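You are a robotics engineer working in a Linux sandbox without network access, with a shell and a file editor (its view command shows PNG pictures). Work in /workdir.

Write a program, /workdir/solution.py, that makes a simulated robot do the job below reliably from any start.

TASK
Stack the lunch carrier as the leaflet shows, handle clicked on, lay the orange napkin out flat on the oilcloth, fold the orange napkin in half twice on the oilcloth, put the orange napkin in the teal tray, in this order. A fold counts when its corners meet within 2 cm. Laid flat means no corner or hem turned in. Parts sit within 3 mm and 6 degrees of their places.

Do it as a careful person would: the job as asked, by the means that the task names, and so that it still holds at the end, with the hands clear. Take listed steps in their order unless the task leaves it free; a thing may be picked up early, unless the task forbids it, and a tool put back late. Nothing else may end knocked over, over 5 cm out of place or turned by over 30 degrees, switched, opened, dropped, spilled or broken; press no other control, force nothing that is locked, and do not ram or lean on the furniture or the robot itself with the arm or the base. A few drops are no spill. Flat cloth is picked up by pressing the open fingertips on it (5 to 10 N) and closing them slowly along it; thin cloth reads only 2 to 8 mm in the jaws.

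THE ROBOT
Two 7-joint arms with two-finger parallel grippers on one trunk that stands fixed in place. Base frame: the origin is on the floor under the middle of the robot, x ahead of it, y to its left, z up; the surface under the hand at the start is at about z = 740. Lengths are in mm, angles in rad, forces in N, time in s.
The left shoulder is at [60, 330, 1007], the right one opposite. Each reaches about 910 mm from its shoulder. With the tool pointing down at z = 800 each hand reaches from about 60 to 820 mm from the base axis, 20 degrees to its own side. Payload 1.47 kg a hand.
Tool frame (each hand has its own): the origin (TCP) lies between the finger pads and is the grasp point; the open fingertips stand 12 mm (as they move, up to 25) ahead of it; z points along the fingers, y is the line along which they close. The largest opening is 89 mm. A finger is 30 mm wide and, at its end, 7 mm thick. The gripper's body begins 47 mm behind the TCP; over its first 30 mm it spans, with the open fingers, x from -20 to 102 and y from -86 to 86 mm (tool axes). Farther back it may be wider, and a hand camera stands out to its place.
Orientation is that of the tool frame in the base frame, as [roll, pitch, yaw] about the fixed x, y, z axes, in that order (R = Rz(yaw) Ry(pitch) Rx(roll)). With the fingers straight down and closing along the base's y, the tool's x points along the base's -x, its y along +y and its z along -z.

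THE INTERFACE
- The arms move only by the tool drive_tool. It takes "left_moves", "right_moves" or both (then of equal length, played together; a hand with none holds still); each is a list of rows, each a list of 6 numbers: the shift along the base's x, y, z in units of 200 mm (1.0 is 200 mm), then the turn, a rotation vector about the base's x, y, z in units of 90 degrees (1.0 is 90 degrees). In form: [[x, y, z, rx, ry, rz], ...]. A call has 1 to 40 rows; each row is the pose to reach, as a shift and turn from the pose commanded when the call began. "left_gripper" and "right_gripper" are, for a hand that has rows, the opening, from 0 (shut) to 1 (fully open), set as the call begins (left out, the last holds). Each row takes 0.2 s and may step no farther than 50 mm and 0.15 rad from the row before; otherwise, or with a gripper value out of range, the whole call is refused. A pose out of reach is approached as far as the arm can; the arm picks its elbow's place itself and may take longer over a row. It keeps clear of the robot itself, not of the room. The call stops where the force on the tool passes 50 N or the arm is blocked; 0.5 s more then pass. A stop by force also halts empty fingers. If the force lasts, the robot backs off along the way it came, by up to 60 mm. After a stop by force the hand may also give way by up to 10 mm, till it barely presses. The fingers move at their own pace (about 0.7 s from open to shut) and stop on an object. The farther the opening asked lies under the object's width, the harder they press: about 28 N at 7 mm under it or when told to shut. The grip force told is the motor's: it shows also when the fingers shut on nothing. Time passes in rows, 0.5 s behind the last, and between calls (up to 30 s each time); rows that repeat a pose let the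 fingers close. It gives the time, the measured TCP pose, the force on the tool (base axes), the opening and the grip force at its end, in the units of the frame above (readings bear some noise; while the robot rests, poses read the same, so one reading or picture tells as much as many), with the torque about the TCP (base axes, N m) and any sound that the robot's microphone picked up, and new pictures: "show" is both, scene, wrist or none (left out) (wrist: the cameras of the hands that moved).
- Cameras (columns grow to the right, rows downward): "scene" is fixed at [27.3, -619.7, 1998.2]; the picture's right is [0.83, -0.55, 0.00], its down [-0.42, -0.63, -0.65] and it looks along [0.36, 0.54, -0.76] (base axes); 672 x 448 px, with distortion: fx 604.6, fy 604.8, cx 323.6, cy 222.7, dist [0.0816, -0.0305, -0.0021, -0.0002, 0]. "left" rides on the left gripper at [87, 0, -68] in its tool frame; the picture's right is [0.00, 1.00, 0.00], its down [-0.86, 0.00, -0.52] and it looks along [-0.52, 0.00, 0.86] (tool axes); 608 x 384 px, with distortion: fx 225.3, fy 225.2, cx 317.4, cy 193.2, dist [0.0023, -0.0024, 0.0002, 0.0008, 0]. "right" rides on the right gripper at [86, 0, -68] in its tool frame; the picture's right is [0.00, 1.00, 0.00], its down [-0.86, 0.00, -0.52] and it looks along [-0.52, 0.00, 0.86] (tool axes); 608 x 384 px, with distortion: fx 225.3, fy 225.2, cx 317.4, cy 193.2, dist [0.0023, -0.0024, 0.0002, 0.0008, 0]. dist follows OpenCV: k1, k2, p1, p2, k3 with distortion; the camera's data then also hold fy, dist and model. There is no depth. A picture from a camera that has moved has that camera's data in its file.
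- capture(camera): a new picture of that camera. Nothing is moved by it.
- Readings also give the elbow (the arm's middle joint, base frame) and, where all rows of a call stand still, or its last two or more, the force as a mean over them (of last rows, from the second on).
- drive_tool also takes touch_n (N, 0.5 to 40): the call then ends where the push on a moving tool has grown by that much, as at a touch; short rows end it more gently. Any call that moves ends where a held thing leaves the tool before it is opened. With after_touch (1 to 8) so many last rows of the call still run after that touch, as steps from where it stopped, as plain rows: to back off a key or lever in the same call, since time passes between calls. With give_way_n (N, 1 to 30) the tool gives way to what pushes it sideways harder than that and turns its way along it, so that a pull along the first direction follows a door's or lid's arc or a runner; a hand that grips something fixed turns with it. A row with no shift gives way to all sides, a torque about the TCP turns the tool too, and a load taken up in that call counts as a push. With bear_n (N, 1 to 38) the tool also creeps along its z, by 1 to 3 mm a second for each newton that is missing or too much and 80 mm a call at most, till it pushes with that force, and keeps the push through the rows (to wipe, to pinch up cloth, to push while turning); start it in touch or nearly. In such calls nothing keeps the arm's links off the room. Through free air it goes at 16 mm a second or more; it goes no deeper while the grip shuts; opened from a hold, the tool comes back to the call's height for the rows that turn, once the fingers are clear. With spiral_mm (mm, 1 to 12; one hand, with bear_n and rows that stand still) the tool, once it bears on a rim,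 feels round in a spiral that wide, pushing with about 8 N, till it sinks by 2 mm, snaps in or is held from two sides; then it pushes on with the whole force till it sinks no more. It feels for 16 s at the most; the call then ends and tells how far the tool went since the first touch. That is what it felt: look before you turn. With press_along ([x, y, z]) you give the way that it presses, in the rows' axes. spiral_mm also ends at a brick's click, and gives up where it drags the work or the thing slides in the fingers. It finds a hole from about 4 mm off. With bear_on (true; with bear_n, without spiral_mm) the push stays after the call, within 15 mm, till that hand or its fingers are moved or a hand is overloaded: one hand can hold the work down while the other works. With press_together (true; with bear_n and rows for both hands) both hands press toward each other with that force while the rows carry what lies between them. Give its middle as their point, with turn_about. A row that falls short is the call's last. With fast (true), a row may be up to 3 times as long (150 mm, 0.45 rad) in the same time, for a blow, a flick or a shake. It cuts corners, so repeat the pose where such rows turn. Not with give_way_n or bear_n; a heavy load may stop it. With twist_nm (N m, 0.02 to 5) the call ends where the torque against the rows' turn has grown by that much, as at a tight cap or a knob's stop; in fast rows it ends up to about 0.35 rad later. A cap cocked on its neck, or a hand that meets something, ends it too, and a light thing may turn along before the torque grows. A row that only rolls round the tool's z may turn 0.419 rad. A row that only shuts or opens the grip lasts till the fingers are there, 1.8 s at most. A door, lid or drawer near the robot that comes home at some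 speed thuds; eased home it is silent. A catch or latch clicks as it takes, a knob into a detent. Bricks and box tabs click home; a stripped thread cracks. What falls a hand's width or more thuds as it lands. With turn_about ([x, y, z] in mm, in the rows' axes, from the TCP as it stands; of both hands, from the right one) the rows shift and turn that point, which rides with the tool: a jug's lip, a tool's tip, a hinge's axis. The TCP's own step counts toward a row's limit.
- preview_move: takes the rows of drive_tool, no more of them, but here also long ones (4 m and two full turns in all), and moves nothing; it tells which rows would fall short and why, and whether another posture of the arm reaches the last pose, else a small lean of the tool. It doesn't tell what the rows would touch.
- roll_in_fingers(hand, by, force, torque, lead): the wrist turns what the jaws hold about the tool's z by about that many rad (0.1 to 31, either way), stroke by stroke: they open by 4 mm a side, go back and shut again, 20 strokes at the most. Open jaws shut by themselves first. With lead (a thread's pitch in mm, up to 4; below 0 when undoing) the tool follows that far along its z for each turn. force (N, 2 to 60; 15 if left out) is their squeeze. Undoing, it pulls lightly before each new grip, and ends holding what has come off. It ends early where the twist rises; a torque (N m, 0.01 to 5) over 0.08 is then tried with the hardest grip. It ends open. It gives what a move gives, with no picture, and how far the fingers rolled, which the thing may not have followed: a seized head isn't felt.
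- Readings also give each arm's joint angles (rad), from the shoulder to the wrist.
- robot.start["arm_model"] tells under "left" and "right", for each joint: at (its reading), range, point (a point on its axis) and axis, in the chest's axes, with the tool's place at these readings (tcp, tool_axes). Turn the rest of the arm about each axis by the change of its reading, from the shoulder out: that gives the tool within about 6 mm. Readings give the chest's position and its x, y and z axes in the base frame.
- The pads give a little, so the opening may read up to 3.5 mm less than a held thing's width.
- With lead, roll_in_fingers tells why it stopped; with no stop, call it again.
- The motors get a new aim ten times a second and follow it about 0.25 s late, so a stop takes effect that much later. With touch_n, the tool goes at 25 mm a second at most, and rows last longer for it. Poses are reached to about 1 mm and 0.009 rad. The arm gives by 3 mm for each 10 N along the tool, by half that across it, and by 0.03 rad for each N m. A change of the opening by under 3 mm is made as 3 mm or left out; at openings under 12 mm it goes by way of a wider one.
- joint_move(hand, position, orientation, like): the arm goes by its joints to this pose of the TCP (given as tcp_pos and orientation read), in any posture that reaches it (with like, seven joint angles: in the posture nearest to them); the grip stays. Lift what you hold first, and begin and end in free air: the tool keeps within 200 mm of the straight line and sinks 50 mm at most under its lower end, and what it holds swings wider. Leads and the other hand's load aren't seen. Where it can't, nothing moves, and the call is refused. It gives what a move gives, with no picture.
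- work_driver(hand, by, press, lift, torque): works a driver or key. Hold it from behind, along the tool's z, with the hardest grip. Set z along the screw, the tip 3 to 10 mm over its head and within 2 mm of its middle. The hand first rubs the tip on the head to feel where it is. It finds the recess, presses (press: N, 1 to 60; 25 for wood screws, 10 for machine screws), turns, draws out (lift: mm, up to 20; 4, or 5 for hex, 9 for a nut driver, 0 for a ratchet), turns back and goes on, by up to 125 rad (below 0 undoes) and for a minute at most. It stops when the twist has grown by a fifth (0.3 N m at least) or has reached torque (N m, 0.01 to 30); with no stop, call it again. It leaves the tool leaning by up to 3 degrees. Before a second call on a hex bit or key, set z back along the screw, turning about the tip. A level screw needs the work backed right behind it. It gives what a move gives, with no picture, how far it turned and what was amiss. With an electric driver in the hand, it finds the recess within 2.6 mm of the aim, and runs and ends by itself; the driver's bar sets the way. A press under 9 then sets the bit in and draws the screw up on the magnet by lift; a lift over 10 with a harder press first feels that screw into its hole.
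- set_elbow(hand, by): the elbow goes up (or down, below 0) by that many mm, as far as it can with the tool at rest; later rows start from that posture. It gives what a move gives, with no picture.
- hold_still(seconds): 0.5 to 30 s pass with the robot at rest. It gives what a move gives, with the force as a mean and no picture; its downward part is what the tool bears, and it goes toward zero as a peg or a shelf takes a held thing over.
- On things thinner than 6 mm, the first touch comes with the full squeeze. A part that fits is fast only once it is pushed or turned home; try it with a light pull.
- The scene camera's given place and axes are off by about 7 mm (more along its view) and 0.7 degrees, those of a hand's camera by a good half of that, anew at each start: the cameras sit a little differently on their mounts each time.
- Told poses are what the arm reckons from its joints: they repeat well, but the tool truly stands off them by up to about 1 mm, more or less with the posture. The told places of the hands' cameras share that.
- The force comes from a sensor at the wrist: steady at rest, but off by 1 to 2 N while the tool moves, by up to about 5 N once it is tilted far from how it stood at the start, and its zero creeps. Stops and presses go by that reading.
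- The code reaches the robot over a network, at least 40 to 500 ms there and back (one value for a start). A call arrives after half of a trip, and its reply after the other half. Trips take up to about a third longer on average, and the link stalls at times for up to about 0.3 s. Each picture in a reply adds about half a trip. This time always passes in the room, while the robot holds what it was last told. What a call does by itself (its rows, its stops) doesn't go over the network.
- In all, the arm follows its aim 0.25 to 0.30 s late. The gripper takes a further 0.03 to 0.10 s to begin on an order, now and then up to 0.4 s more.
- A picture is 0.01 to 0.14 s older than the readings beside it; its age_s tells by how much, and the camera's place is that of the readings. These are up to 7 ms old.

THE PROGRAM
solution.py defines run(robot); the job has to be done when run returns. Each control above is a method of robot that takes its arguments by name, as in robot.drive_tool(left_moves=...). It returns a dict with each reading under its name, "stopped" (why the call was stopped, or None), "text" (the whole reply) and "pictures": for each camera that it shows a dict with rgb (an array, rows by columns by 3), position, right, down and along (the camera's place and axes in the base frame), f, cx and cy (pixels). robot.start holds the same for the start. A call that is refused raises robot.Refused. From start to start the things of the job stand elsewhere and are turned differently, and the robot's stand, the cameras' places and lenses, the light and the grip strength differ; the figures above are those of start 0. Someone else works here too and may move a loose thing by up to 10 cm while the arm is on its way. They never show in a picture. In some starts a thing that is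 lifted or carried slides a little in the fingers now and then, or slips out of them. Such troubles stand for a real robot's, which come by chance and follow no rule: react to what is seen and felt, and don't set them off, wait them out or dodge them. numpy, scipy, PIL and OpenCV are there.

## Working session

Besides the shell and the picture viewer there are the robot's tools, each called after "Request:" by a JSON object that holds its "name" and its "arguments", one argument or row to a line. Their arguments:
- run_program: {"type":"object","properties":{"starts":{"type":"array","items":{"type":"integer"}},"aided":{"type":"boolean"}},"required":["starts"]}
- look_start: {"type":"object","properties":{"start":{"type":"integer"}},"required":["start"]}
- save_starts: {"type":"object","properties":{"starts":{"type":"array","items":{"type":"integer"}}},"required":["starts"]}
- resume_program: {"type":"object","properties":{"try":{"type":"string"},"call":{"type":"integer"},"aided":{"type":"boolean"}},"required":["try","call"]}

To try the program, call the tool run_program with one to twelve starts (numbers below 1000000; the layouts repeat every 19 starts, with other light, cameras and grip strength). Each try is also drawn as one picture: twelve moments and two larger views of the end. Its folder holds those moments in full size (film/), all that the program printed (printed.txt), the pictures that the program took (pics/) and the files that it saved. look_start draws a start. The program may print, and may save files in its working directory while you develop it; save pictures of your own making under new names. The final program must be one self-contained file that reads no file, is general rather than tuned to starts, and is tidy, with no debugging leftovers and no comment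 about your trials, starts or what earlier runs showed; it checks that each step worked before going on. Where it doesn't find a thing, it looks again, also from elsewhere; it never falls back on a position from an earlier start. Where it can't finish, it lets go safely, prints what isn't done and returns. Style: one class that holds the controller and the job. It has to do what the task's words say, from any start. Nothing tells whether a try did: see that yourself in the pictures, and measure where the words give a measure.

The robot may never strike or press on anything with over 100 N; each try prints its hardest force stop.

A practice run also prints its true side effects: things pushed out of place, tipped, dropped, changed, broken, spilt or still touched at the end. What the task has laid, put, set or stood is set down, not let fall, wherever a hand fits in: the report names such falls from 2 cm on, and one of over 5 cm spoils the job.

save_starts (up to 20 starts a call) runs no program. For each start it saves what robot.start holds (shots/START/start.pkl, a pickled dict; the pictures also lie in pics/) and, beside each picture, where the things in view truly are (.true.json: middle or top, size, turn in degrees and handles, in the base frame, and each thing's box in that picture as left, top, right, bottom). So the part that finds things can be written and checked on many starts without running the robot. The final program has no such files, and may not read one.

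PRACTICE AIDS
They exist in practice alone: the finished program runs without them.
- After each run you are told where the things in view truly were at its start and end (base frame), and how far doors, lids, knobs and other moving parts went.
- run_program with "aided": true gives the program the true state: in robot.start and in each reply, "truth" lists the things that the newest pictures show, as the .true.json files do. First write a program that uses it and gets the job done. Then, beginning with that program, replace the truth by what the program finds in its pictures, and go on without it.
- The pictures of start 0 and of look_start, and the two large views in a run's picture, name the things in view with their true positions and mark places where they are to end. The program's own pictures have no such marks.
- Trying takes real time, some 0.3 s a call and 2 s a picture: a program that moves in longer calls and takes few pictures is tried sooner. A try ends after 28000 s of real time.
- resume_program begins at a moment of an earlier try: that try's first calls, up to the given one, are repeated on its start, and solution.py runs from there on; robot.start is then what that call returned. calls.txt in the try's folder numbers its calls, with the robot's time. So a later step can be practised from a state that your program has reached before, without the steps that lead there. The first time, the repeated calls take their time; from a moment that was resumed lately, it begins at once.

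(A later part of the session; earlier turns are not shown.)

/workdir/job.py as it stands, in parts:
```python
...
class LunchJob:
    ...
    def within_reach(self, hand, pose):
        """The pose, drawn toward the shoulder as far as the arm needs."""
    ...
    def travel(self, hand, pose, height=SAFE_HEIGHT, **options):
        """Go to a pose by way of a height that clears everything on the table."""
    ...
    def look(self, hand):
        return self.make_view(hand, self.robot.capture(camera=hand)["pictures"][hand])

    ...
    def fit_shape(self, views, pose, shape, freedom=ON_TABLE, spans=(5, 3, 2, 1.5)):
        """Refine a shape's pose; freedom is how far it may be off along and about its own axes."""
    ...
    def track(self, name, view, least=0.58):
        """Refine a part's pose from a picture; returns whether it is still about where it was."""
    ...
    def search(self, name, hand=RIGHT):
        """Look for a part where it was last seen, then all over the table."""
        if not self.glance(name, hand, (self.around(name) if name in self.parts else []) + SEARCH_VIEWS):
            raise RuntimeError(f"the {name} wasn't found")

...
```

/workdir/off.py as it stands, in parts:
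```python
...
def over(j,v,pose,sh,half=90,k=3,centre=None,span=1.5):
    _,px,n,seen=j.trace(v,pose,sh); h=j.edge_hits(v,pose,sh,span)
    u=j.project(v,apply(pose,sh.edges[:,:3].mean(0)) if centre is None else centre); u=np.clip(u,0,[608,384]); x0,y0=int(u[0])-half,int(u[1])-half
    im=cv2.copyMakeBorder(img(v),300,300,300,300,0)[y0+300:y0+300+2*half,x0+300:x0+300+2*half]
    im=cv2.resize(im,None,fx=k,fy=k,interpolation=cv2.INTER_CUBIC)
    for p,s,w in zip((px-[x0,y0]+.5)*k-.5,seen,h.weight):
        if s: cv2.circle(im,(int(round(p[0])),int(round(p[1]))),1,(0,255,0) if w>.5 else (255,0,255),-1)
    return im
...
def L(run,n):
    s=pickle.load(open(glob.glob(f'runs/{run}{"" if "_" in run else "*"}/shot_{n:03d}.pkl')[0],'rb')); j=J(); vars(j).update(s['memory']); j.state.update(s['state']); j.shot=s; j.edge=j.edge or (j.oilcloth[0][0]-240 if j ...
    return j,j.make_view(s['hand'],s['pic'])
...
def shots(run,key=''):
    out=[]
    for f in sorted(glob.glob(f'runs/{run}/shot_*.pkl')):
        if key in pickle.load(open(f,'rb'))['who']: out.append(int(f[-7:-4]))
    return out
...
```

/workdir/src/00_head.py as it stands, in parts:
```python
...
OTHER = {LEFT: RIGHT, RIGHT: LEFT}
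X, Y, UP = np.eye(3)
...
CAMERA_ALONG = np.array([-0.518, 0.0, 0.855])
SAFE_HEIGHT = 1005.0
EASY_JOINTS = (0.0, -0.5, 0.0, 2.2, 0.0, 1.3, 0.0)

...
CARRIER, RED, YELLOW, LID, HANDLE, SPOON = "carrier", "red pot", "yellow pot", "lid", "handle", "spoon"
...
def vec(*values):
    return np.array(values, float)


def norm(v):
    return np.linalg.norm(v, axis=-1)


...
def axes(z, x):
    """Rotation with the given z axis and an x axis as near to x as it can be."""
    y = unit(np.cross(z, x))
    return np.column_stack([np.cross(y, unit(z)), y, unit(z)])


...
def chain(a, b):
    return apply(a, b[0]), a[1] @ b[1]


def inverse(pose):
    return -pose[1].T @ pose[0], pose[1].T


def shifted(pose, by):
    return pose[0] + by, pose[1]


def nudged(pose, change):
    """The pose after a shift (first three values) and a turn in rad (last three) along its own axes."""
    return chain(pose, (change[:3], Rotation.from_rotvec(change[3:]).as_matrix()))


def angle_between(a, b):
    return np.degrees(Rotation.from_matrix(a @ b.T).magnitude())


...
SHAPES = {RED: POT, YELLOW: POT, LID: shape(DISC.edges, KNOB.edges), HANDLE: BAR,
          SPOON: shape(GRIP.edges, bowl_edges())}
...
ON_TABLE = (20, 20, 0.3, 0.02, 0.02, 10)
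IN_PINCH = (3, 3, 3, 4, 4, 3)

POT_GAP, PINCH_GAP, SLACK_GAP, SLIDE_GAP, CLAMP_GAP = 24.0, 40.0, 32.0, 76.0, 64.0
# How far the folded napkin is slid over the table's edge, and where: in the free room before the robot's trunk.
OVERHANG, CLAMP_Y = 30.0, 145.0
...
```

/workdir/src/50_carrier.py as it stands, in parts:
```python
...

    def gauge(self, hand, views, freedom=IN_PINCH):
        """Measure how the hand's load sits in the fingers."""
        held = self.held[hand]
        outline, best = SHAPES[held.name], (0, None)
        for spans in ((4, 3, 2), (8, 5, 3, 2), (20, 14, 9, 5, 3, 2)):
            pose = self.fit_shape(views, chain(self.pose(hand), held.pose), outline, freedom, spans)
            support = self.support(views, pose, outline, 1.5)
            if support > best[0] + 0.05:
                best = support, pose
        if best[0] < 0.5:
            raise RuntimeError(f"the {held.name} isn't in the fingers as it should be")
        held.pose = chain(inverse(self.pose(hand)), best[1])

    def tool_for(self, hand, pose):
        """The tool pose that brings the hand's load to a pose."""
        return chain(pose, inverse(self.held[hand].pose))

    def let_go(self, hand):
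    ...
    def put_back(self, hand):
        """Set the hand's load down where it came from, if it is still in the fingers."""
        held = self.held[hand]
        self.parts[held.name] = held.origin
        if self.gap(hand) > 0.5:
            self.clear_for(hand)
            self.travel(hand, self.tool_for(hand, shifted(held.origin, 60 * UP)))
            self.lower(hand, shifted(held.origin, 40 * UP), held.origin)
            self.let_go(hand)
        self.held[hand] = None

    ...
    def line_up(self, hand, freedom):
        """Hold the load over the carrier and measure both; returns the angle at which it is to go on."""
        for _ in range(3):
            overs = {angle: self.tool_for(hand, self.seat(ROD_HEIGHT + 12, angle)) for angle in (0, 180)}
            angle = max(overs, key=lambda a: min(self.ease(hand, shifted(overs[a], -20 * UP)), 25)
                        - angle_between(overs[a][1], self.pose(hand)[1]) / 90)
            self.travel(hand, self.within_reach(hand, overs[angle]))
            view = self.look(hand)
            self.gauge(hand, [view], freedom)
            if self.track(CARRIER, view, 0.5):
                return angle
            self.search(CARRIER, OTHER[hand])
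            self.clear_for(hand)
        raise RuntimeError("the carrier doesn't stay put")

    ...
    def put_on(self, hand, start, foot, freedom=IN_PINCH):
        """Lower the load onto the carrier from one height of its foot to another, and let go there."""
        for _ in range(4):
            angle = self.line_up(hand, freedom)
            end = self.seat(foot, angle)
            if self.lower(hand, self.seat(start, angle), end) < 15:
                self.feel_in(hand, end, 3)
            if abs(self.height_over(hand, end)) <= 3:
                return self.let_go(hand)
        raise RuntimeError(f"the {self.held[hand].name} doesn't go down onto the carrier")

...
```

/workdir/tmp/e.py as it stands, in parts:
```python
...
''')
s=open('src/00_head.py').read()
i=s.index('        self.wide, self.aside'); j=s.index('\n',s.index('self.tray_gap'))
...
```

```bash
cd /workdir && python - <<'E'
import re
p='src/50_carrier.py'; s=open(p).read()
a=s.index('    def gauge(self'); b=s.index('    def tool_for')
s=s[:a]+'''    def gauge(self, hand, views, freedom=IN_PINCH):
        """Measure how the hand's load sits in the fingers; it may have slid down and tipped in them."""
        held, tool = self.held[hand], self.pose(hand)
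        outline, best = SHAPES[held.name], (0, None)
        for slip in SLIPS:
            for spans in ((4, 3, 2), (8, 5, 3, 2), (20, 14, 9, 5, 3, 2)):
                pose = self.fit_shape(views, chain(nudged(tool, slip), held.pose), outline, freedom, spans)
                support = self.support(views, pose, outline, 1.5)
                if support > best[0] + 0.04:
                    best = support, pose
            if best[0] > 0.82:
                break
        if best[0] < 0.68:
            raise RuntimeError(f"the {held.name} isn't in the fingers as it should be")
        held.pose = chain(inverse(tool), best[1])

'''+s[b:]
open(p,'w').write(s)
p='src/00_head.py'; s=open(p).read()
s=s.replace('''IN_PINCH = (3, 3, 3, 4, 4, 3)
''','''IN_PINCH = (3, 3, 3, 4, 4, 3)
# Ways in which a load may have slid in the fingers: shifts and turns in rad along the tool's axes.
SLIPS = [vec(along, 0, down, 0, tip, 0) for along, tip, down in product((0, 8, -8), (0, 0.12, -0.12), (0, 7, 14))]
''')
open(p,'w').write(s)
E
cat > t21.py <<'E'
from off import *
import time
rng=np.random.default_rng(1)
for run in ['048_start45','048_start38','048_start40','048_start49','009_start12']:
  for n in shots(run,'line_up'):
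    try: j,v=L(run,n)
    except Exception as e: print(run,n,e); continue
    h=j.held[v.hand]
    if not h: continue
    fr={LID:(2,2,2,3,3,.01),HANDLE:(3,1,2,.5,4,.5)}.get(h.name,IN_PINCH)
    p0=h.pose; t=time.time()
    try: j.gauge(v.hand,[v],fr)
    except RuntimeError as e: print(run,n,e); continue
    good=h.pose; p=chain(j.pose(v.hand),good); d=chain(good,inverse(p0))
    line=f"{run} {n} {h.name} tool-slip {d[0]} {np.degrees(Rotation.from_matrix(d[1]).as_rotvec())} sup {j.support([v],p,SHAPES[h.name],1.5):.2f} {time.time()-t:.1f}s |"
    for k in range(4):
        s=np.r_[rng.uniform(-5,5),0,rng.uniform(0,14),rng.normal(0,.02),rng.uniform(-.12,.12),rng.normal(0,.02)]
        h.pose=chain(inverse(nudged((0*UP,np.eye(3)),s)),good)
        try: j.gauge(v.hand,[v],fr); line+=' %.1f/%.1f'%(norm(h.pose[0]-good[0]),angle_between(h.pose[1],good[1]))
        except RuntimeError: line+=' X'
    print(line)
E
python t21.py
```

```text
048_start45 13 red pot tool-slip [-0.59  0.75  0.46] [ 0.21  0.21 -0.31] sup 0.92 0.0s | 0.4/0.1 0.2/0.1 0.5/0.3 0.4/0.2
048_start45 17 yellow pot tool-slip [ 0.45  0.34 12.31] [ 2.27 -2.83  0.63] sup 0.92 0.1s | 0.8/0.7 0.2/0.2 0.3/0.3 0.6/0.3
048_start45 18 yellow pot tool-slip [-1.03  1.55  2.44] [6.08 0.76 1.46] sup 0.91 0.1s | 0.5/0.5 0.6/0.5 0.4/0.3 0.6/0.5
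048_start45 19 yellow pot tool-slip [-0.41  0.52  2.46] [ 4.6  -0.26  2.03] sup 0.94 0.1s | 0.8/0.7 0.5/0.5 0.6/0.6 0.7/0.8
048_start45 20 yellow pot tool-slip [-1.37  2.16  3.27] [4.04 2.27 0.32] sup 0.93 0.0s | 0.4/0.4 0.4/0.5 0.3/0.2 0.3/0.3
048_start38 12 red pot tool-slip [-0.23 -0.91  0.51] [-0.48 -0.4  -0.13] sup 0.87 0.0s | 0.2/0.4 1.1/0.8 1.0/0.6 1.2/0.5
048_start38 16 yellow pot tool-slip [-1.59 -0.17  5.68] [-0.92  0.11  1.72] sup 0.96 0.1s | 0.7/0.3 0.3/0.2 0.2/0.1 0.9/0.9
048_start38 21 lid tool-slip [-0.    0.39 -0.32] [-0.07 -0.42 -0.  ] sup 0.93 0.0s | 0.1/0.6 1.1/1.6 0.3/2.5 0.2/0.2
048_start38 26 handle tool-slip [ 0.42 -0.02 -0.96] [-0.04  2.05 -0.03] sup 1.00 0.0s | 7.8/6.5 12.2/10.6 7.0/4.8 2.1/3.7
048_start40 11 red pot tool-slip [ 0.16  1.15 -0.17] [0.79 0.23 0.21] sup 0.90 0.0s | 0.5/0.3 0.2/0.2 0.3/0.2 0.7/0.2
048_start40 15 yellow pot tool-slip [-0.11  0.16  0.37] [-0.4   0.18 -0.78] sup 0.98 0.0s | 0.1/0.1 0.2/0.1 0.2/0.1 0.3/0.1
048_start40 25 lid tool-slip [0.44 0.71 0.18] [ 0.1  -0.19 -0.  ] sup 0.93 0.0s | 0.2/1.0 0.6/1.6 0.2/0.8 1.3/2.0
048_start40 29 handle tool-slip [-0.58  0.42  1.33] [ 0.07 -3.22  0.12] sup 0.98 0.0s | 4.1/6.4 3.1/3.6 6.1/4.2 3.8/6.1
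048_start49 13 red pot tool-slip [-1.81  1.68  2.25] [-0.13  0.08 -0.54] sup 0.89 0.0s | 0.4/0.2 0.2/0.1 0.2/0.2 0.2/0.1
048_start49 17 yellow pot tool-slip [-0.09  1.21  0.7 ] [-0.46  0.06  0.39] sup 0.97 0.0s | 0.2/0.2 2.2/1.7 0.3/0.2 2.2/1.7
048_start49 27 lid tool-slip [1.06 0.48 0.45] [-0.17 -0.05  0.  ] sup 0.93 0.0s | 0.2/0.2 0.2/1.7 0.2/1.7 0.3/1.7
048_start49 31 handle tool-slip [-0.26 -0.02  1.28] [ 0.05 -3.16  0.  ] sup 0.92 0.0s | 6.0/2.6 3.4/4.8 5.7/2.2 11.5/3.3
009_start12 12 red pot tool-slip [-0.1   0.62  1.31] [ 0.41 -0.37  0.51] sup 0.87 0.0s | 1.5/0.5 1.5/0.5 2.6/0.9 2.9/1.1
009_start12 16 yellow pot tool-slip [-0.54  1.6   2.64] [-0.1  -0.31  0.43] sup 0.94 0.0s | 0.3/0.1 0.5/0.2 1.3/0.5 0.2/0.1
009_start12 17 yellow pot tool-slip [-0.54  0.66  0.49] [ 0.44 -0.14 -0.38] sup 0.89 0.0s | 0.1/0.1 0.5/0.3 0.3/0.2 4.9/2.0
009_start12 18 yellow pot tool-slip [-0.9   0.68  2.52] [-0.37  0.13 -0.52] sup 0.89 0.0s | 0.9/0.4 1.0/1.2 0.6/1.1 0.4/0.2
009_start12 19 yellow pot tool-slip [-2.81  0.27  7.3 ] [ 1.34  0.11 -3.91] sup 0.96 0.1s | 1.0/0.4 0.4/0.2 6.3/2.9 1.2/0.5
009_start12 20 yellow pot tool-slip [-4.39 -0.03  9.74] [-0.19  0.33 -4.97] sup 0.98 0.1s | 1.8/0.6 0.9/0.3 0.9/0.4 0.2/0.2
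```

```bash
cd /workdir && python - <<'E'
p='src/50_carrier.py'; s=open(p).read()
s=s.replace('''            self.travel(hand, self.within_reach(hand, overs[angle]))
            view = self.look(hand)
            self.gauge(hand, [view], freedom)
            if self.track(CARRIER, view, 0.5):
                return angle
            self.search(CARRIER, OTHER[hand])
''','''            over = self.within_reach(hand, overs[angle])
            self.travel(hand, over, CARRY_HEIGHT)
            view = self.look(hand)
            self.gauge(hand, [view], freedom)
            if self.track(CARRIER, view, 0.5):
                return angle
            self.travel(hand, self.within_reach(hand, shifted(over, 20 * UP - 60 * over[1][:, 0])), CARRY_HEIGHT)
            if self.track(CARRIER, self.look(hand), 0.5):
                self.travel(hand, over, CARRY_HEIGHT)
                return angle
            self.search(CARRIER, OTHER[hand])
''')
s=s.replace('''        for _ in range(4):
            angle = self.line_up(hand, freedom)''','''        for _ in range(2):
            angle = self.line_up(hand, freedom)''')
s=s.replace("self.travel(hand, self.tool_for(hand, shifted(held.origin, 60 * UP)))","self.travel(hand, self.tool_for(hand, shifted(held.origin, 60 * UP)), CARRY_HEIGHT)")
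open(p,'w').write(s)
p='src/00_head.py'; s=open(p).read()
s=s.replace("SAFE_HEIGHT = 1005.0\n","SAFE_HEIGHT, CARRY_HEIGHT = 1005.0, 1020.0\n")
open(p,'w').write(s)
E
cat src/60_cloth.py
```

```text
    # ---------------------------------------------------------------- seeing the napkin

    def on_oilcloth(self, points, margin=0.0):
        return (abs(apply(inverse(self.oilcloth), points)[..., :2]) < OILCLOTH_HALF - margin).all(-1)

    def cloth_in(self, view, z=TABLE + 2):
        """The napkin in a picture, as a mask over a level, with its outline; None if it isn't there."""
        spots, colours, seen = self.top_view(view, z)
        red, blue, _ = self.tints(colours)
        seen &= spots[..., 0] > self.edge - 4
        # This mix of tints is the same on the napkin's orange and on its pale stripes, and lower on the table.
        plaid = 0.39 * np.exp(red) + 0.61 * np.exp(blue)
        wood = seen & (red > 0.08) & (red < 0.36) & (blue > -0.62) & (blue < -0.28)
        if not wood.any():
            return None
        plaid -= np.median(plaid[wood])
        orange = ndimage.binary_opening(seen & (plaid > 0.03) & (plaid < 0.2) & (red > np.median(red[wood]) + 0.21))
        if orange.sum() < 200:
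            return None
        apart = 2 * ndimage.distance_transform_edt(~orange)
        bare = seen & (apart > 20) & self.on_oilcloth(spots, 2)
        nearest = tuple(ndimage.distance_transform_edt(~bare, return_distances=False, return_indices=True))
        ground = np.minimum(ndimage.median_filter(plaid, 9)[nearest], 0) * self.on_oilcloth(spots, 2)
        mask = seen & (apart < 24) & (plaid < 0.25) & (orange | (plaid > (ground + np.median(plaid[orange])) / 2))
        mask = ndimage.binary_opening(ndimage.binary_fill_holes(ndimage.binary_closing(mask)), np.ones((5, 5)))
        for blob in self.blobs(mask, 1000):
            if 0.12 < orange[blob].mean() < 0.8:
                blob = ndimage.binary_fill_holes(ndimage.binary_dilation(blob, mask=plaid > ground / 2 + 0.04))
                border = max(cv2.findContours(blob.astype(np.uint8), cv2.RETR_EXTERNAL, cv2.CHAIN_APPROX_NONE)[0], key=len)
                hidden = ndimage.binary_dilation(blob, iterations=3) & ~seen & (spots[..., 0] > self.edge)
                return SimpleNamespace(spots=spots, mask=blob, red=red, whole=not hidden.any(),
                                       share=4 * blob.sum() / NAPKIN ** 2, outline=spots[border[:, 0, 1], border[:, 0, 0]])
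        return None

    def cover(self, cloth, points):
        """How much of each of these points the napkin covers, from 0 to 1."""
        return self.pick(cloth.mask.astype(np.float32), (points - cloth.spots[0, 0])[..., 1::-1] / 2)

    @staticmethod
    def bends(cloth, reach=36):
        """For each point of the outline: the angle that the cloth fills there, and the way into it."""
        offsets = grid(*[np.arange(-reach, reach + 1, 2)] * 2, 0)
        disc = (norm(offsets) <= reach) & (norm(offsets) > reach / 3)
        cells = tuple(np.round((cloth.outline - cloth.spots[0, 0]) / 2).astype(int).T[:2])
        sums = [cv2.filter2D(cloth.mask.astype(np.float32), -1, disc * weight, borderType=cv2.BORDER_CONSTANT)[cells]
                for weight in (360 / disc.sum(), *np.moveaxis(offsets, -1, 0))]
        return sums[0], unit(np.column_stack(sums[1:]))

    @staticmethod
    def squares(cloth):
        """The plaid's orange squares that show about whole, as (middle, heading of a side, area)."""
        def blur(values, sigma):
            return ndimage.gaussian_filter(values * cloth.mask, sigma)

        rise = cloth.red - blur(cloth.red, 9) / np.maximum(blur(1.0, 9), 1e-3)
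        along_x, along_y = np.gradient(cloth.red)
        grain = blur((along_x + 1j * along_y) ** 4 / (along_x ** 2 + along_y ** 2 + 1e-4), 4)
        labels, count = ndimage.label(ndimage.binary_opening(cloth.mask & (rise > 0), np.ones((3, 3))))
        found = []
        for label in range(1, count + 1):
            own = labels == label
            points, angle = cloth.spots[own], np.degrees(np.angle(grain[own].sum())) / 4
            sides = np.sqrt(12) * (points @ turn(UP, angle)).std(0)[:2]
            if 14 < sides.min() and sides.max() < 34 and 4 * len(points) > 330:
                found.append((points.mean(0), angle, 4.0 * len(points)))
        return found

    def facets(self, cloth):
        """Stretches of unbroken plaid, the largest first: each maps (column, row) to a square."""
        left, facets = sorted(self.squares(cloth), key=lambda square: abs(square[2] - SQUARE ** 2)), []
        while left:
            facet, queue = {(0, 0): left.pop(0)}, [(0, 0)]
            for i, k in queue:
                middle, angle, _ = facet[i, k]
                for quarter, key in enumerate(((i + 1, k), (i, k + 1), (i - 1, k), (i, k - 1))):
                    for n, (other, own, area) in enumerate(left):
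                        change = wrap(own - angle, 90)
                        along, across = ((other - middle) @ turn(UP, angle + change / 2 + 90 * quarter))[:2]
                        if key not in facet and abs(change) < 20 and 24 < along < 47 and abs(across) < 9:
                            facet[key] = other, angle + change, area
                            queue.append(key)
                            del left[n]
                            break
            facets.append(facet)
        return sorted(facets, key=len, reverse=True)

    def margin(self, cloth, square, quarter):
        """How far a straight edge of the napkin runs from a square's middle on one side; nan if none is near."""
        out, side = turn(UP, square[1] + 90 * quarter).T[:2]
        depths = self.cover(cloth, square[0] + grid(np.arange(0.5, 40), (-8, 0, 8), 0) @ [out, side, UP]).sum(0)
        return depths.mean() if np.ptp(depths) < 6 and 10 < depths.mean() < 30 else np.nan

    def follow(self, cloth, point, along, inward):
        """The point up to which the napkin's edge runs on straight from a point of it."""
        line = point + np.arange(0, 240, 3)[:, None] * along
        straight = (self.cover(cloth, line + 8 * inward) > 0.5) & (self.cover(cloth, line - 10 * inward) < 0.5)
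        return line[max(int(np.cumprod(straight).sum()), 1) - 1] + 1.5 * along

    def hems(self, cloth):
        """The edges of the napkin that run along its plaid; a fold may look like one.

        Each has points with the cloth to their left, their distances from the first one, the share of it that has
        a hem's margin, and for each end how much it looks like one of the napkin's own corners, from 0 to 1.
        """
        hems = []
        for facet, quarter in product(self.facets(cloth), range(4)):
            rows = {}
            for key, square in facet.items():
                if self.margin(cloth, square, quarter) > 0:
                    rows.setdefault(key[quarter % 2], []).append(square)
            hems += [self.hem_along(cloth, row, quarter) for row in rows.values() if len(row) > 1]
        for hem, end in product(hems, (0, -1)):
            if not any(abs(hem.along @ other.along) < 0.4 and norm(hem.points[end] - other.points[-1 - end]) < 36
                       for other in hems):
                hem.corners[end] = 0.0
        return hems

    def hem_along(self, cloth, row, quarter):
        """The edge that runs past a row of squares, on one side of them."""
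        along = np.cross(UP, unit(sum(toward(square[1] + 90 * quarter) for square in row)))
        row = sorted(row, key=lambda square: square[0] @ along)
        margins = vec(*(self.margin(cloth, square, quarter) for square in row))
        points = np.array([square[0] + margin * toward(square[1] + 90 * quarter) for square, margin in zip(row, margins)])
        true = max(abs(margins - HEM_MARGINS[:, None]) < 3.5, key=sum)
        ends, corners = [], []
        for end, near, sense in ((0, points[:3][::-1], 1), (-1, points[-3:], -1)):
            way = unit(near[-1] - near[0])
            ends.append(self.follow(cloth, near[-1], way, sense * np.cross(way, UP)))
            sound = true[end] and (abs(self.margin(cloth, row[end], quarter - sense) - HEM_MARGINS) < 3.5).any()
            corners.append(1.0 if sound else 0.3)
        points = np.vstack([ends[0], points, ends[1]])
        marks = np.r_[0, np.cumsum(norm(np.diff(points, axis=0)))]
        return SimpleNamespace(points=points, marks=marks, along=along, corners=corners,
                               true=min(true.sum() * PLAID_PITCH / marks[-1], 1))

    def sheet(self, cloth):
        """The napkin as a whole sheet, if all of its plaid shows; else None.

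        It has the squares' middles, the margins of its last and first row and column, and its flaw: by how much
        its worst hem, corner or pair of squares falls short.
        """
        facet = next(iter(self.facets(cloth)), {})
        if len(facet) != SQUARES ** 2 or (np.ptp(list(facet), axis=0) != SQUARES - 1).any():
            return None
        keys = np.array(sorted(facet)).reshape(SQUARES, SQUARES, 2)
        middles = np.array([[facet[tuple(key)][0] for key in row] for row in keys])
        seen = np.nan_to_num([[self.margin(cloth, facet[tuple(key)], quarter) for key in side]
                              for quarter, side in enumerate((keys[-1], keys[:, -1], keys[0], keys[:, 0]))])
        margins = HEM_MARGINS[(np.median(seen, 1) > np.roll(np.median(seen, 1), 2)).astype(int)]
        flaws = [(margins[:, None] - seen).max()]
        flaws += [PLAID_PITCH - norm(np.diff(middles, axis=axis)).min() - 2 for axis in (0, 1)]
        for quarter in range(4):
            block = np.rot90(middles, -quarter)[-2:, -2:]
            outs = unit(block[1, 1] - block[(0, 1), (1, 0)])
            corner = block[1, 1] + margins[[quarter, (quarter + 1) % 4]] @ outs
            flaws.append(38 - self.cover(cloth, corner - np.outer(np.arange(-9.5, 40), unit(outs.sum(0)))).sum())
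        return SimpleNamespace(middles=middles, margins=margins, flaw=max(flaws))

    def is_flat(self, cloth):
        sheet = self.sheet(cloth)
        return bool(sheet) and sheet.flaw < 6.5

    @staticmethod
    def corners(cloth):
        """The corners of the four-sided figure that fits the napkin's outline, in their order round it."""
        points = cloth.outline[:, :2]
        corners = cv2.boxPoints(cv2.minAreaRect(points.astype(np.float32)))
        for _ in range(3):
            lines = []
            for a, b in zip(corners, np.roll(corners, -1, 0)):
                along, across = ((points - a) @ turn(UP, heading(b - a))[:2, :2]).T
                own = np.vstack([a, b, points[(abs(along / norm(b - a) - 0.5) < 0.42) & (abs(across) < 30)]])
                vx, vy, x, y = cv2.fitLine(own.astype(np.float32), cv2.DIST_HUBER, 0, 0.01, 0.01).ravel()
                lines.append((-vy, vx, vy * x - vx * y))
            crossings = np.cross(np.roll(lines, 1, 0), lines)
            corners = crossings[:, :2] / crossings[:, 2:]
        return np.column_stack([corners, np.full(4, TABLE)])

    def side_middles(self, cloth):
        corners = self.corners(cloth)
        return (corners + np.roll(corners, -1, 0)) / 2

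    def is_folded(self, cloth, folds):
        """Whether the napkin has the size and shape that one or two even folds give it."""
        if abs(cloth.share * 2 ** folds - 1) > 0.2:
            return False
        corners = self.corners(cloth)
        excess = np.sort(norm(corners - np.roll(corners, 1, 0))) - NAPKIN / vec(2, 2, folds, folds)
        return -16 < excess.min() and excess[:2].max() < 12 and excess.max() < 17
```

```bash
cd /workdir && cat src/70_handling.py
```

```text
    # ---------------------------------------------------------------- planning how to lay cloth

    def obstacles(self):
        """The posts of the carrier, and of the tray's rim."""
        sides = [box_corners(np.linspace(-1, 1, 16), (-1, 1), [0]) @ turn(UP, angle) for angle in (0, 90)]
        rim = apply(self.tray, (TRAY_HALF - 3) * np.vstack(sides))
        return np.vstack([self.posts(), [(x, y, 4, TABLE + TRAY_HEIGHT) for x, y, _ in rim]])

    def links(self, hand, pose, rise=0.0):
        """Points along the middle of an arm, from the gripper's body to near the elbow.

        Rise is how far the forearm goes from the lowest (0) to the highest (1) that it can be.
        """
        wrist = self.wrist(hand, pose)
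        back = SHOULDER[hand] - wrist
        bend = np.arccos(min((FOREARM ** 2 + back @ back - (ARM_LENGTH - FOREARM) ** 2) / (2 * FOREARM * norm(back)), 1))
        forearm = turn(np.cross(back, UP), rise * np.degrees(bend)) @ unit(back)
        bulge = WRIST_BULGE * np.sign(SHOULDER[hand][1]) * unit(np.cross(back, pose[1][:, 2]))
        return np.vstack([pose[0] - np.outer((150, 200, TOOL_LENGTH), pose[1][:, 2]),
                          wrist + np.outer(range(0, 300, 40), forearm), wrist + bulge + np.outer((0, 45, 90, 130), forearm)])

    def misses_posts(self, hand, pose, gap, posts, margin):
        near = posts[(norm(posts[:, :2] - pose[0][:2]) < 260) & (posts[:, 3] > pose[0][2] - 60)]
        return (self.room(self.links(hand, pose), posts) > 46 + margin
                and (not len(near) or self.clearance(pose, gap, near) > margin))

    def is_clear(self, hand, pose, gap, posts):
        """Whether an arm can take a pose, and then stays off the posts, and its camera off the table."""
        return (self.spare_reach(hand, pose) > 8 and self.spare_twist(hand, pose) > 14 and self.wrist(hand, pose)[0] > 190
                and apply(pose, (103, 0, -47))[2] > TABLE + 22 and self.misses_posts(hand, pose, gap, posts, 9))

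    def is_safe(self, plan, posts):
        """Whether the arms can follow a whole plan, and stay off the posts all the way."""
        approach = self.raised(plan.pinch, HOVERS)
        retreat = plan.exit + self.raised((plan.landing + plan.exit)[-1], HOVERS[::-1])
        carry, opening = plan.lift + plan.lay + plan.landing, plan.grips[LEFT].opening
        legs = [(approach, opening), (carry, 0), (plan.lift[-1:] + plan.shortcut[:1], 0),
                (retreat, 4 + (opening if plan.back or plan.exit else SLACK_GAP))]
        return (all(self.misses_posts(hand, pose, gap, posts, 5) for steps, gap in legs for a, b in zip(steps, steps[1:])
                    for hand in a for pose in poses_between(a[hand], b[hand]))
                and self.can_follow(self.by_hand(approach + carry)))

    @staticmethod
    def by_hand(steps):
        return {hand: [step[hand] for step in steps] for hand in steps[0]}

    def are_apart(self, left, right, gap):
        """Whether the two arms stay off each other at these poses."""
        if norm(self.links(LEFT, left, 1)[:, None] - self.links(RIGHT, right)).min() < 130:
            return False
        boxes, points = self.hand_model(gap)
        own = np.vstack([apply(chain(inverse(a), b), points) for a, b in ((left, right), (right, left))])[:, None]
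        return norm(own - np.clip(own, boxes.min(-1), boxes.max(-1))).min() > 20

    @staticmethod
    def tilt(pose):
        """The way that a tool's top leans, as long as the sine of the lean."""
        return at_height(-pose[1][:, 2], 0)

    def stance(self, hand, aim, posts, wish=0, other=None):
        """The pose for an aim whose tilt is nearest to a wished one; None if there is none.

        An aim has a point for the fingertips, the camera's yaw, the place along the fingertips' edge that holds the
        cloth (None: their lowest), and a slide if the fingers are to open or close on the table there.
        """
        rubbing = aim.slide is not None
        sides = aim.yaw + np.arange(0, 360, 180 if rubbing else 30)
        tilts = [0 * X] + [np.sin(np.radians(lean)) * toward(side) for lean in range(5, 46, 5) for side in sides]
        gap, upright = (aim.opening + 6) * rubbing, aim.roll @ facing(aim.yaw)
        for tilt in sorted(tilts, key=lambda tilt: norm(tilt - wish)):
            rotation = turn(np.cross(UP, tilt), np.degrees(np.arcsin(norm(tilt)))) @ upright
            edge = self.low_edge(rotation) if aim.edge is None else aim.edge
            pose = (aim.point - at_height(edge * rotation[:, 0], -FINGER_HALF_WIDTH * abs(rotation[2, 0]))
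                    - self.tip_length(0) * rotation[:, 2], rotation)
            if (self.is_clear(hand, pose, gap, posts) and (not other or self.are_apart(pose, other, gap))
                    and (not rubbing or self.is_clear(hand, shifted(pose, aim.slide), gap, posts))):
                return pose
        return None

    @staticmethod
    def low_edge(rotation):
        """Where along its x the fingertips of a tool touch the table first."""
        return -FINGER_HALF_WIDTH * np.clip(4 * rotation[2, 0], -1, 1)

    def stances(self, aims, posts, wishes):
        """A stance for each hand that has an aim, tilted as nearly as may be as wished; None if there are none."""
        def misfit(poses):
            return max(norm(self.tilt(pose) - wishes[hand]) for hand, pose in poses.items())

        alone = {hand: self.stance(hand, aim, posts, wishes[hand]) for hand, aim in aims.items()}
        if len(aims) == 1 or not all(alone.values()):
            return alone if all(alone.values()) else None
        options, away = [], unit(aims[RIGHT].point - aims[LEFT].point) - Y
        for share in (0, 0.1, 0.25, 0.5):
            right = self.stance(RIGHT, aims[RIGHT], posts, self.tilt(alone[RIGHT]) + share * unit(away))
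            left = self.stance(LEFT, aims[LEFT], posts, wishes[LEFT], right)
            options += [{LEFT: left, RIGHT: right}] if left else []
            if left and misfit({LEFT: left}) < misfit({RIGHT: right}) + 0.1:
                break
        return min(options, key=misfit, default=None)

    def over_edge(self, end, drop):
        """A way to lay the napkin: let it down before the table and draw it over the edge, which keeps it taut."""
        top, brink = TABLE + drop + HEADROOM, vec(self.edge - 60, end[1], TABLE + 30)
        path = [at_height(brink + 120 * X, top), *np.linspace(at_height(brink, top), brink, 3),
                *np.linspace(brink, end + (-20, 0, 30), 8)[1:]]
        return SimpleNamespace(paths=[path], end=end, brush=30 * X, middle=end - drop / 2 * X, pace=dict(step=30))

    @staticmethod
    def in_a_sweep(end, along, drop):
        """A way to lay the napkin: sweep it down on the table, with the hands going along a direction."""
        top = drop + HEADROOM
        paths = [[end - (20 + (1 - gone) * (drop * (1 + spare / 3) - 20)) * along
                  + (top - (gone + spare * (down - gone)) * (top - 30)) * UP for gone, down in LAY_PATH]
                 for spare in (1, 0.6, 0.2)]
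        return SimpleNamespace(paths=paths, end=end, brush=30 * along, middle=end - min(drop / 2, 140) * along,
                               pace=dict(step=145, fast=True))

    def plan_lay(self, grips, way, span=0.0, swing=0.0, ironing=True):
        """Poses to pinch the napkin, hang it up and lay it down in a certain way; None if there are none.

        The fingertips go so far apart (span). A single hand turns by swing; two hands turn till they stand side by side.
        Ironing is to open the fingers on the cloth at the end, which strokes the pinches out.
        """
        posts, first = self.obstacles(), np.mean([grip.held for grip in grips.values()], 0)
        if RIGHT in grips:
            swing = wrap(90 - heading(grips[LEFT].held - first))
        offsets = {LEFT: span / 2 * Y, RIGHT: -span / 2 * Y}
        back = {hand: ironing * turn(UP, swing) @ (grip.point - grip.held) for hand, grip in grips.items()}

        def aims(middle, share=1, slides=None):
            return {hand: SimpleNamespace(
                point=middle + turn(UP, (share - 1) * swing) @ offsets[hand], yaw=yaws[hand] + share * swing,
                edge=self.low_edge(pinch[hand][1]), roll=np.eye(3), slide=slides and slides[hand],
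                opening=grips[hand].opening if ironing or RIGHT not in grips else SLACK_GAP) for hand in grips}

        def between(start, stop, route):
            """Stances for steps of (middle, share of the swing), which tilt over from one stance to another."""
            found = []
            for step, share in zip(route, np.linspace(0, 1, len(route))):
                found.append(self.stances(aims(*step), posts, {
                    hand: (1 - share) * self.tilt(start[hand]) + share * self.tilt(stop[hand]) for hand in grips}))
                if not found[-1]:
                    return None
            return found

        for yaws, pinch in self.pinch_options(grips, posts):
            rest = None
            for path in way.paths:
                rise = [(first + (path[0] - first) * (share, share, min(0.5 + 2 * share, 1)), share)
                        for share in np.linspace(0, 1, 3 + int(abs(swing) / 30))]
                fall = [(point, 1) for point in path]
                twists = [[(aim.yaw - heading(aim.point - SHOULDER[hand])) % 360 for hand, aim in aims(*step).items()]
                          for step in rise + fall]
                if abs(np.diff(twists, axis=0)).max() > 180:
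                    continue
                rest = rest or self.stances(aims(way.end + 5 * UP, slides=back), posts,
                                            {hand: self.tilt(pinch[hand]) / 2 for hand in grips})
                if not rest:
                    break
                hang = self.stances(aims(path[0]), posts, {hand: self.tilt(rest[hand]) / 2 for hand in grips})
                lay = hang and between(hang, rest, fall)
                lift = lay and between(pinch, hang, rise)
                if lift:
                    plan = SimpleNamespace(
                        grips=grips, way=way, pinch=pinch, lift=lift, lay=lay[1:], back=ironing and back, stretch=0, exit=[],
                        shortcut=[step for step, point in zip(lay, path) if point[0] > self.edge + 50][1:],
                        landing=[{hand: shifted(pose, 4 * UP - way.brush) for hand, pose in rest.items()}, rest])
                    if self.is_safe(plan, posts):
                        return plan
        return None

    def plan_turnover(self, grip, end, along, tilt):
        """Poses for the left hand to pinch an edge and lead it over in an arc, so that it ends facing along a direction.

        The tool tilts with the edge. It opens with the lower finger at rest, which then strokes the edge out.
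        """
        posts, across = self.obstacles(), toward(grip.angle + 90)
        for _, pinch in self.pinch_options({LEFT: grip}, posts):
            tips, arc = apply(inverse(pinch[LEFT]), grip.point), []
            for share in np.linspace(0, 1, 13):
                rotation = turn(UP, share * wrap(heading(along) - grip.angle)) @ turn(across, share * tilt) @ pinch[LEFT][1]
                point = grip.held + (1 - np.cos(np.pi * share)) / 2 * (end - grip.held)
                arc.append({LEFT: (point + (14 + 61 * np.sin(np.pi * share)) * UP - rotation @ tips, rotation)})
            opened = shifted(arc[-1][LEFT], grip.opening / 2 * turn(np.cross(UP, along), tilt) @ -along)
            plan = SimpleNamespace(
                grips={LEFT: grip}, pinch=pinch, lift=arc[1:7], lay=arc[7:], shortcut=arc[7:], landing=arc[-1:],
                way=SimpleNamespace(end=end, middle=end - 45 * along, pace=dict(step=20)), back=False, stretch=0,
                exit=[{LEFT: shifted(opened, far * along + rise * UP)} for far, rise in ((0, 0), (50, 0), (75, 35))])
            if self.is_safe(plan, posts):
                return plan
        return None

    def is_free(self, poses, gap):
        """Whether the left hand can go on through some poses, and stays off the carrier and the tray."""
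        posts = self.obstacles()
        return (all(self.misses_posts(LEFT, pose, gap, posts, 2) for a, b in zip(poses, poses[1:]) for pose in poses_between(a, b))
                and self.can_follow({LEFT: poses}))

    @staticmethod
    def leaning(ahead, lean):
        """Tool that points down and ahead, with one finger under the other and its camera on the right."""
        return turn(UP, ahead) @ turn(Y, -lean) @ facing(90)

    def plan_clamp(self, fold):
        """Poses for the left hand to bring its lower finger up under a fold that juts out over the table's edge."""
        for lean, slant in product((55, 50, 45, 40), (15, 30, 0)):
            rotation = self.leaning(slant, lean)
            lower_tip = rotation @ (0, -np.sign(rotation[2, 1]) * CLAMP_GAP / 2, self.tip_length(CLAMP_GAP))
            brink = vec(self.edge - 3 - FINGER_HALF_WIDTH * abs(rotation[0, 0]), fold[1], TABLE)
            poses = [(brink + (x, 0, z) - lower_tip, rotation) for x, z in ((-10, 100), (-38, 25), (-34, -8), (0, -28), (0, 3))]
            if self.is_free(poses, CLAMP_GAP):
                return poses, slant
        raise RuntimeError("the left hand can't get at the napkin's fold")

    def plan_tray_lay(self, slant):
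        """Poses that draw the hanging napkin's lower end over the tray's far rim, lay it down, and back off."""
        def pose(far, rise, steeper):
            rotation = self.leaning(heading(along) + 0.7 * slant, lean + steeper)
            tips = self.tray[0] + (far + OVERHANG + 2 - NAPKIN / 4) * along + (TRAY_FLOOR + rise) * UP
            return tips - self.tip_length(0) * rotation[:, 2], rotation

        sides = sorted(ring(1, 4) @ self.tray[1].T, key=lambda side: -side @ X)
        for along, lean, far in product(sides[:3], (30, 20), (165, 135)):
            poses = [pose(*step) for step in ((far, 200, 18), (far, 148, 18), (0, 17, 0), (-24, 50, 0), (-40, 120, 0))]
            if self.is_free(poses[:3], 0) and self.is_free(poses[2:], PINCH_GAP + 4):
                return poses
        raise RuntimeError("the left hand can't get at the tray")

    def pinch_options(self, grips, posts):
        """The ways to turn the cameras for some pinches, as (yaws, stances); those that lean least come first."""
        options = []
        for sides in product((90, -90), repeat=len(grips)):
            yaws = {hand: grips[hand].angle + side for hand, side in zip(grips, sides)}
            pinch = self.stances({hand: SimpleNamespace(point=grip.point, yaw=yaws[hand], edge=None, slide=grip.held - grip.point,
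                                                        opening=grip.opening, roll=turn(toward(grip.angle - 90), grip.lean))
                                  for hand, grip in grips.items()}, posts, dict.fromkeys(grips, 0))
            options += [(yaws, pinch)] if pinch else []
        return sorted(options, key=lambda option: sum(norm(self.tilt(pose)) for pose in option[1].values()))

    # ---------------------------------------------------------------- handling cloth

    def follow_steps(self, steps, **options):
        """Lead the hands through a list of stances, also past a slip; returns whether they got to the last."""
        for _ in range(3):
            stopped = self.move_both(self.by_hand(steps), **options)
            if "left the tool" not in (stopped or ""):
                break
            steps = steps[np.argmin([self.error(LEFT, step[LEFT]) for step in steps]):]
        return not stopped and all(self.error(hand, pose) < 25 for hand, pose in steps[-1].items())

    def raised(self, poses, rises):
        return [{hand: self.within_reach(hand, shifted(pose, rise * UP)) for hand, pose in poses.items()} for rise in rises]

    def touch_down(self, poses, opening):
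        """Bring the open fingertips down on the cloth, side by side."""
        if not self.follow_steps(self.raised(poses, HOVERS), gaps=dict.fromkeys(poses, opening), step=40, rest=1):
            raise RuntimeError("the hands can't get down to the napkin")
        for hand, pose in poses.items():
            self.move(hand, shifted(pose, -8 * UP), touch_n=3, step=10)

    def rub(self, slides, start, stop, force):
        """Press the fingertips on the table and take them slowly from one opening to another, while the hands slide."""
        def press(gap, share=0.0, rise=0.0, rows=2):
            moves = {hand + "_moves": [[*((share * slide + rise * UP) / 200), 0, 0, 0]] * rows for hand, slide in slides.items()}
            return self.drive(**moves, **{hand + "_gripper": gap / FULL_GAP for hand in slides},
                              bear_n=force, press_along=[0, 0, -1])

        for rows in (2, 5, 5, 5):
            if press(start, rows=rows):
                raise RuntimeError("the fingertips can't press on the napkin")
            if min(self.force(hand)[2] for hand in slides) > 0.6 * force:
                break
        steps = max(round(max(abs(stop - start), *map(norm, slides.values())) / 13), 1)
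        gaps = np.linspace(start, stop, steps + 1)
        for gap, rise in zip(gaps[1:], np.diff(self.tip_length(np.maximum(gaps, PINCH_GAP)))):
            press(gap, 1 / steps, rise)

    def release(self, hands, opening):
        """Open the fingers on the cloth and lift them off."""
        poses = {hand: self.pose(hand) for hand in hands}
        self.follow_steps([poses], gaps=dict.fromkeys(hands, opening + 4), rest=1)
        self.follow_steps(self.raised(poses, np.linspace(0, max(SAFE_HEIGHT - poses[LEFT][0][2], 0), 6)[1:]))

    def draw_taut(self, plan):
        """Move the left hand aside till the hanging napkin pulls, and keep it so far out for the rest of a plan."""
        start = self.pose(LEFT)
        self.shift(LEFT, plan.stretch * Y, touch_n=3, step=15)
        gain = (self.pose(LEFT)[0] - start[0]) * Y - 10 * Y
        self.move(LEFT, shifted(start, gain))
        for step in plan.lay + plan.landing:
            step[LEFT] = shifted(step[LEFT], gain)

    def carry(self, plan):
        """Hang the pinched napkin up and bring it down again; with a hold lost, it doesn't leave the table."""
        def holding():
            return all(self.gap(hand) > 0.9 for hand in plan.grips)

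        hung = self.follow_steps(plan.lift, **(plan.way.pace if plan.exit else dict(step=35, rest=6)))
        if hung and holding() and plan.stretch:
            self.draw_taut(plan)
        laid = hung and holding() and self.follow_steps(plan.lay, rest=1, **plan.way.pace)
        if not laid:
            self.follow_steps(plan.shortcut, step=25)
        if not (self.follow_steps(plan.landing, step=12, rest=1) and laid and holding()):
            raise RuntimeError("the napkin couldn't be laid down as planned")

    def lay(self, plans):
        """Pinch the napkin, hang it up, lay it down and let go, by the first of some plans that can be done."""
        plan = next(filter(None, plans), None)
        if not plan:
            raise RuntimeError("the hands can't get at the napkin")
        slides = {hand: grip.held - grip.point - grip.opening / 2 * np.sin(np.radians(grip.lean)) * UP
                  for hand, grip in plan.grips.items()}
        opening, misses = plan.grips[LEFT].opening, self.misses
        self.misses = misses + [grip.point for grip in plan.grips.values()]
        try:
            self.touch_down(plan.pinch, opening)
            self.rub(slides, opening, 0, 6)
            missed = [grip.point for hand, grip in plan.grips.items() if not grip.least < self.gap(hand) < 30]
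            self.misses = missed and misses + missed
            if missed:
                self.rub({hand: -slide for hand, slide in slides.items()}, 0, opening + 2, 3)
                raise RuntimeError("the fingers didn't get a good hold of the napkin")
            self.napkin, self.last_held = plan.way.middle, plan.way.end
            self.carry(plan)
            if plan.back:
                self.rub(plan.back, 0, opening + 2, 3)
            elif plan.exit:
                self.follow_steps(plan.exit[:1], gaps={LEFT: opening}, step=8, rest=1)
                self.follow_steps(plan.exit[1:], step=12)
            elif RIGHT in plan.grips:
                opening = SLACK_GAP
        finally:
            self.release(plan.grips, opening)
```

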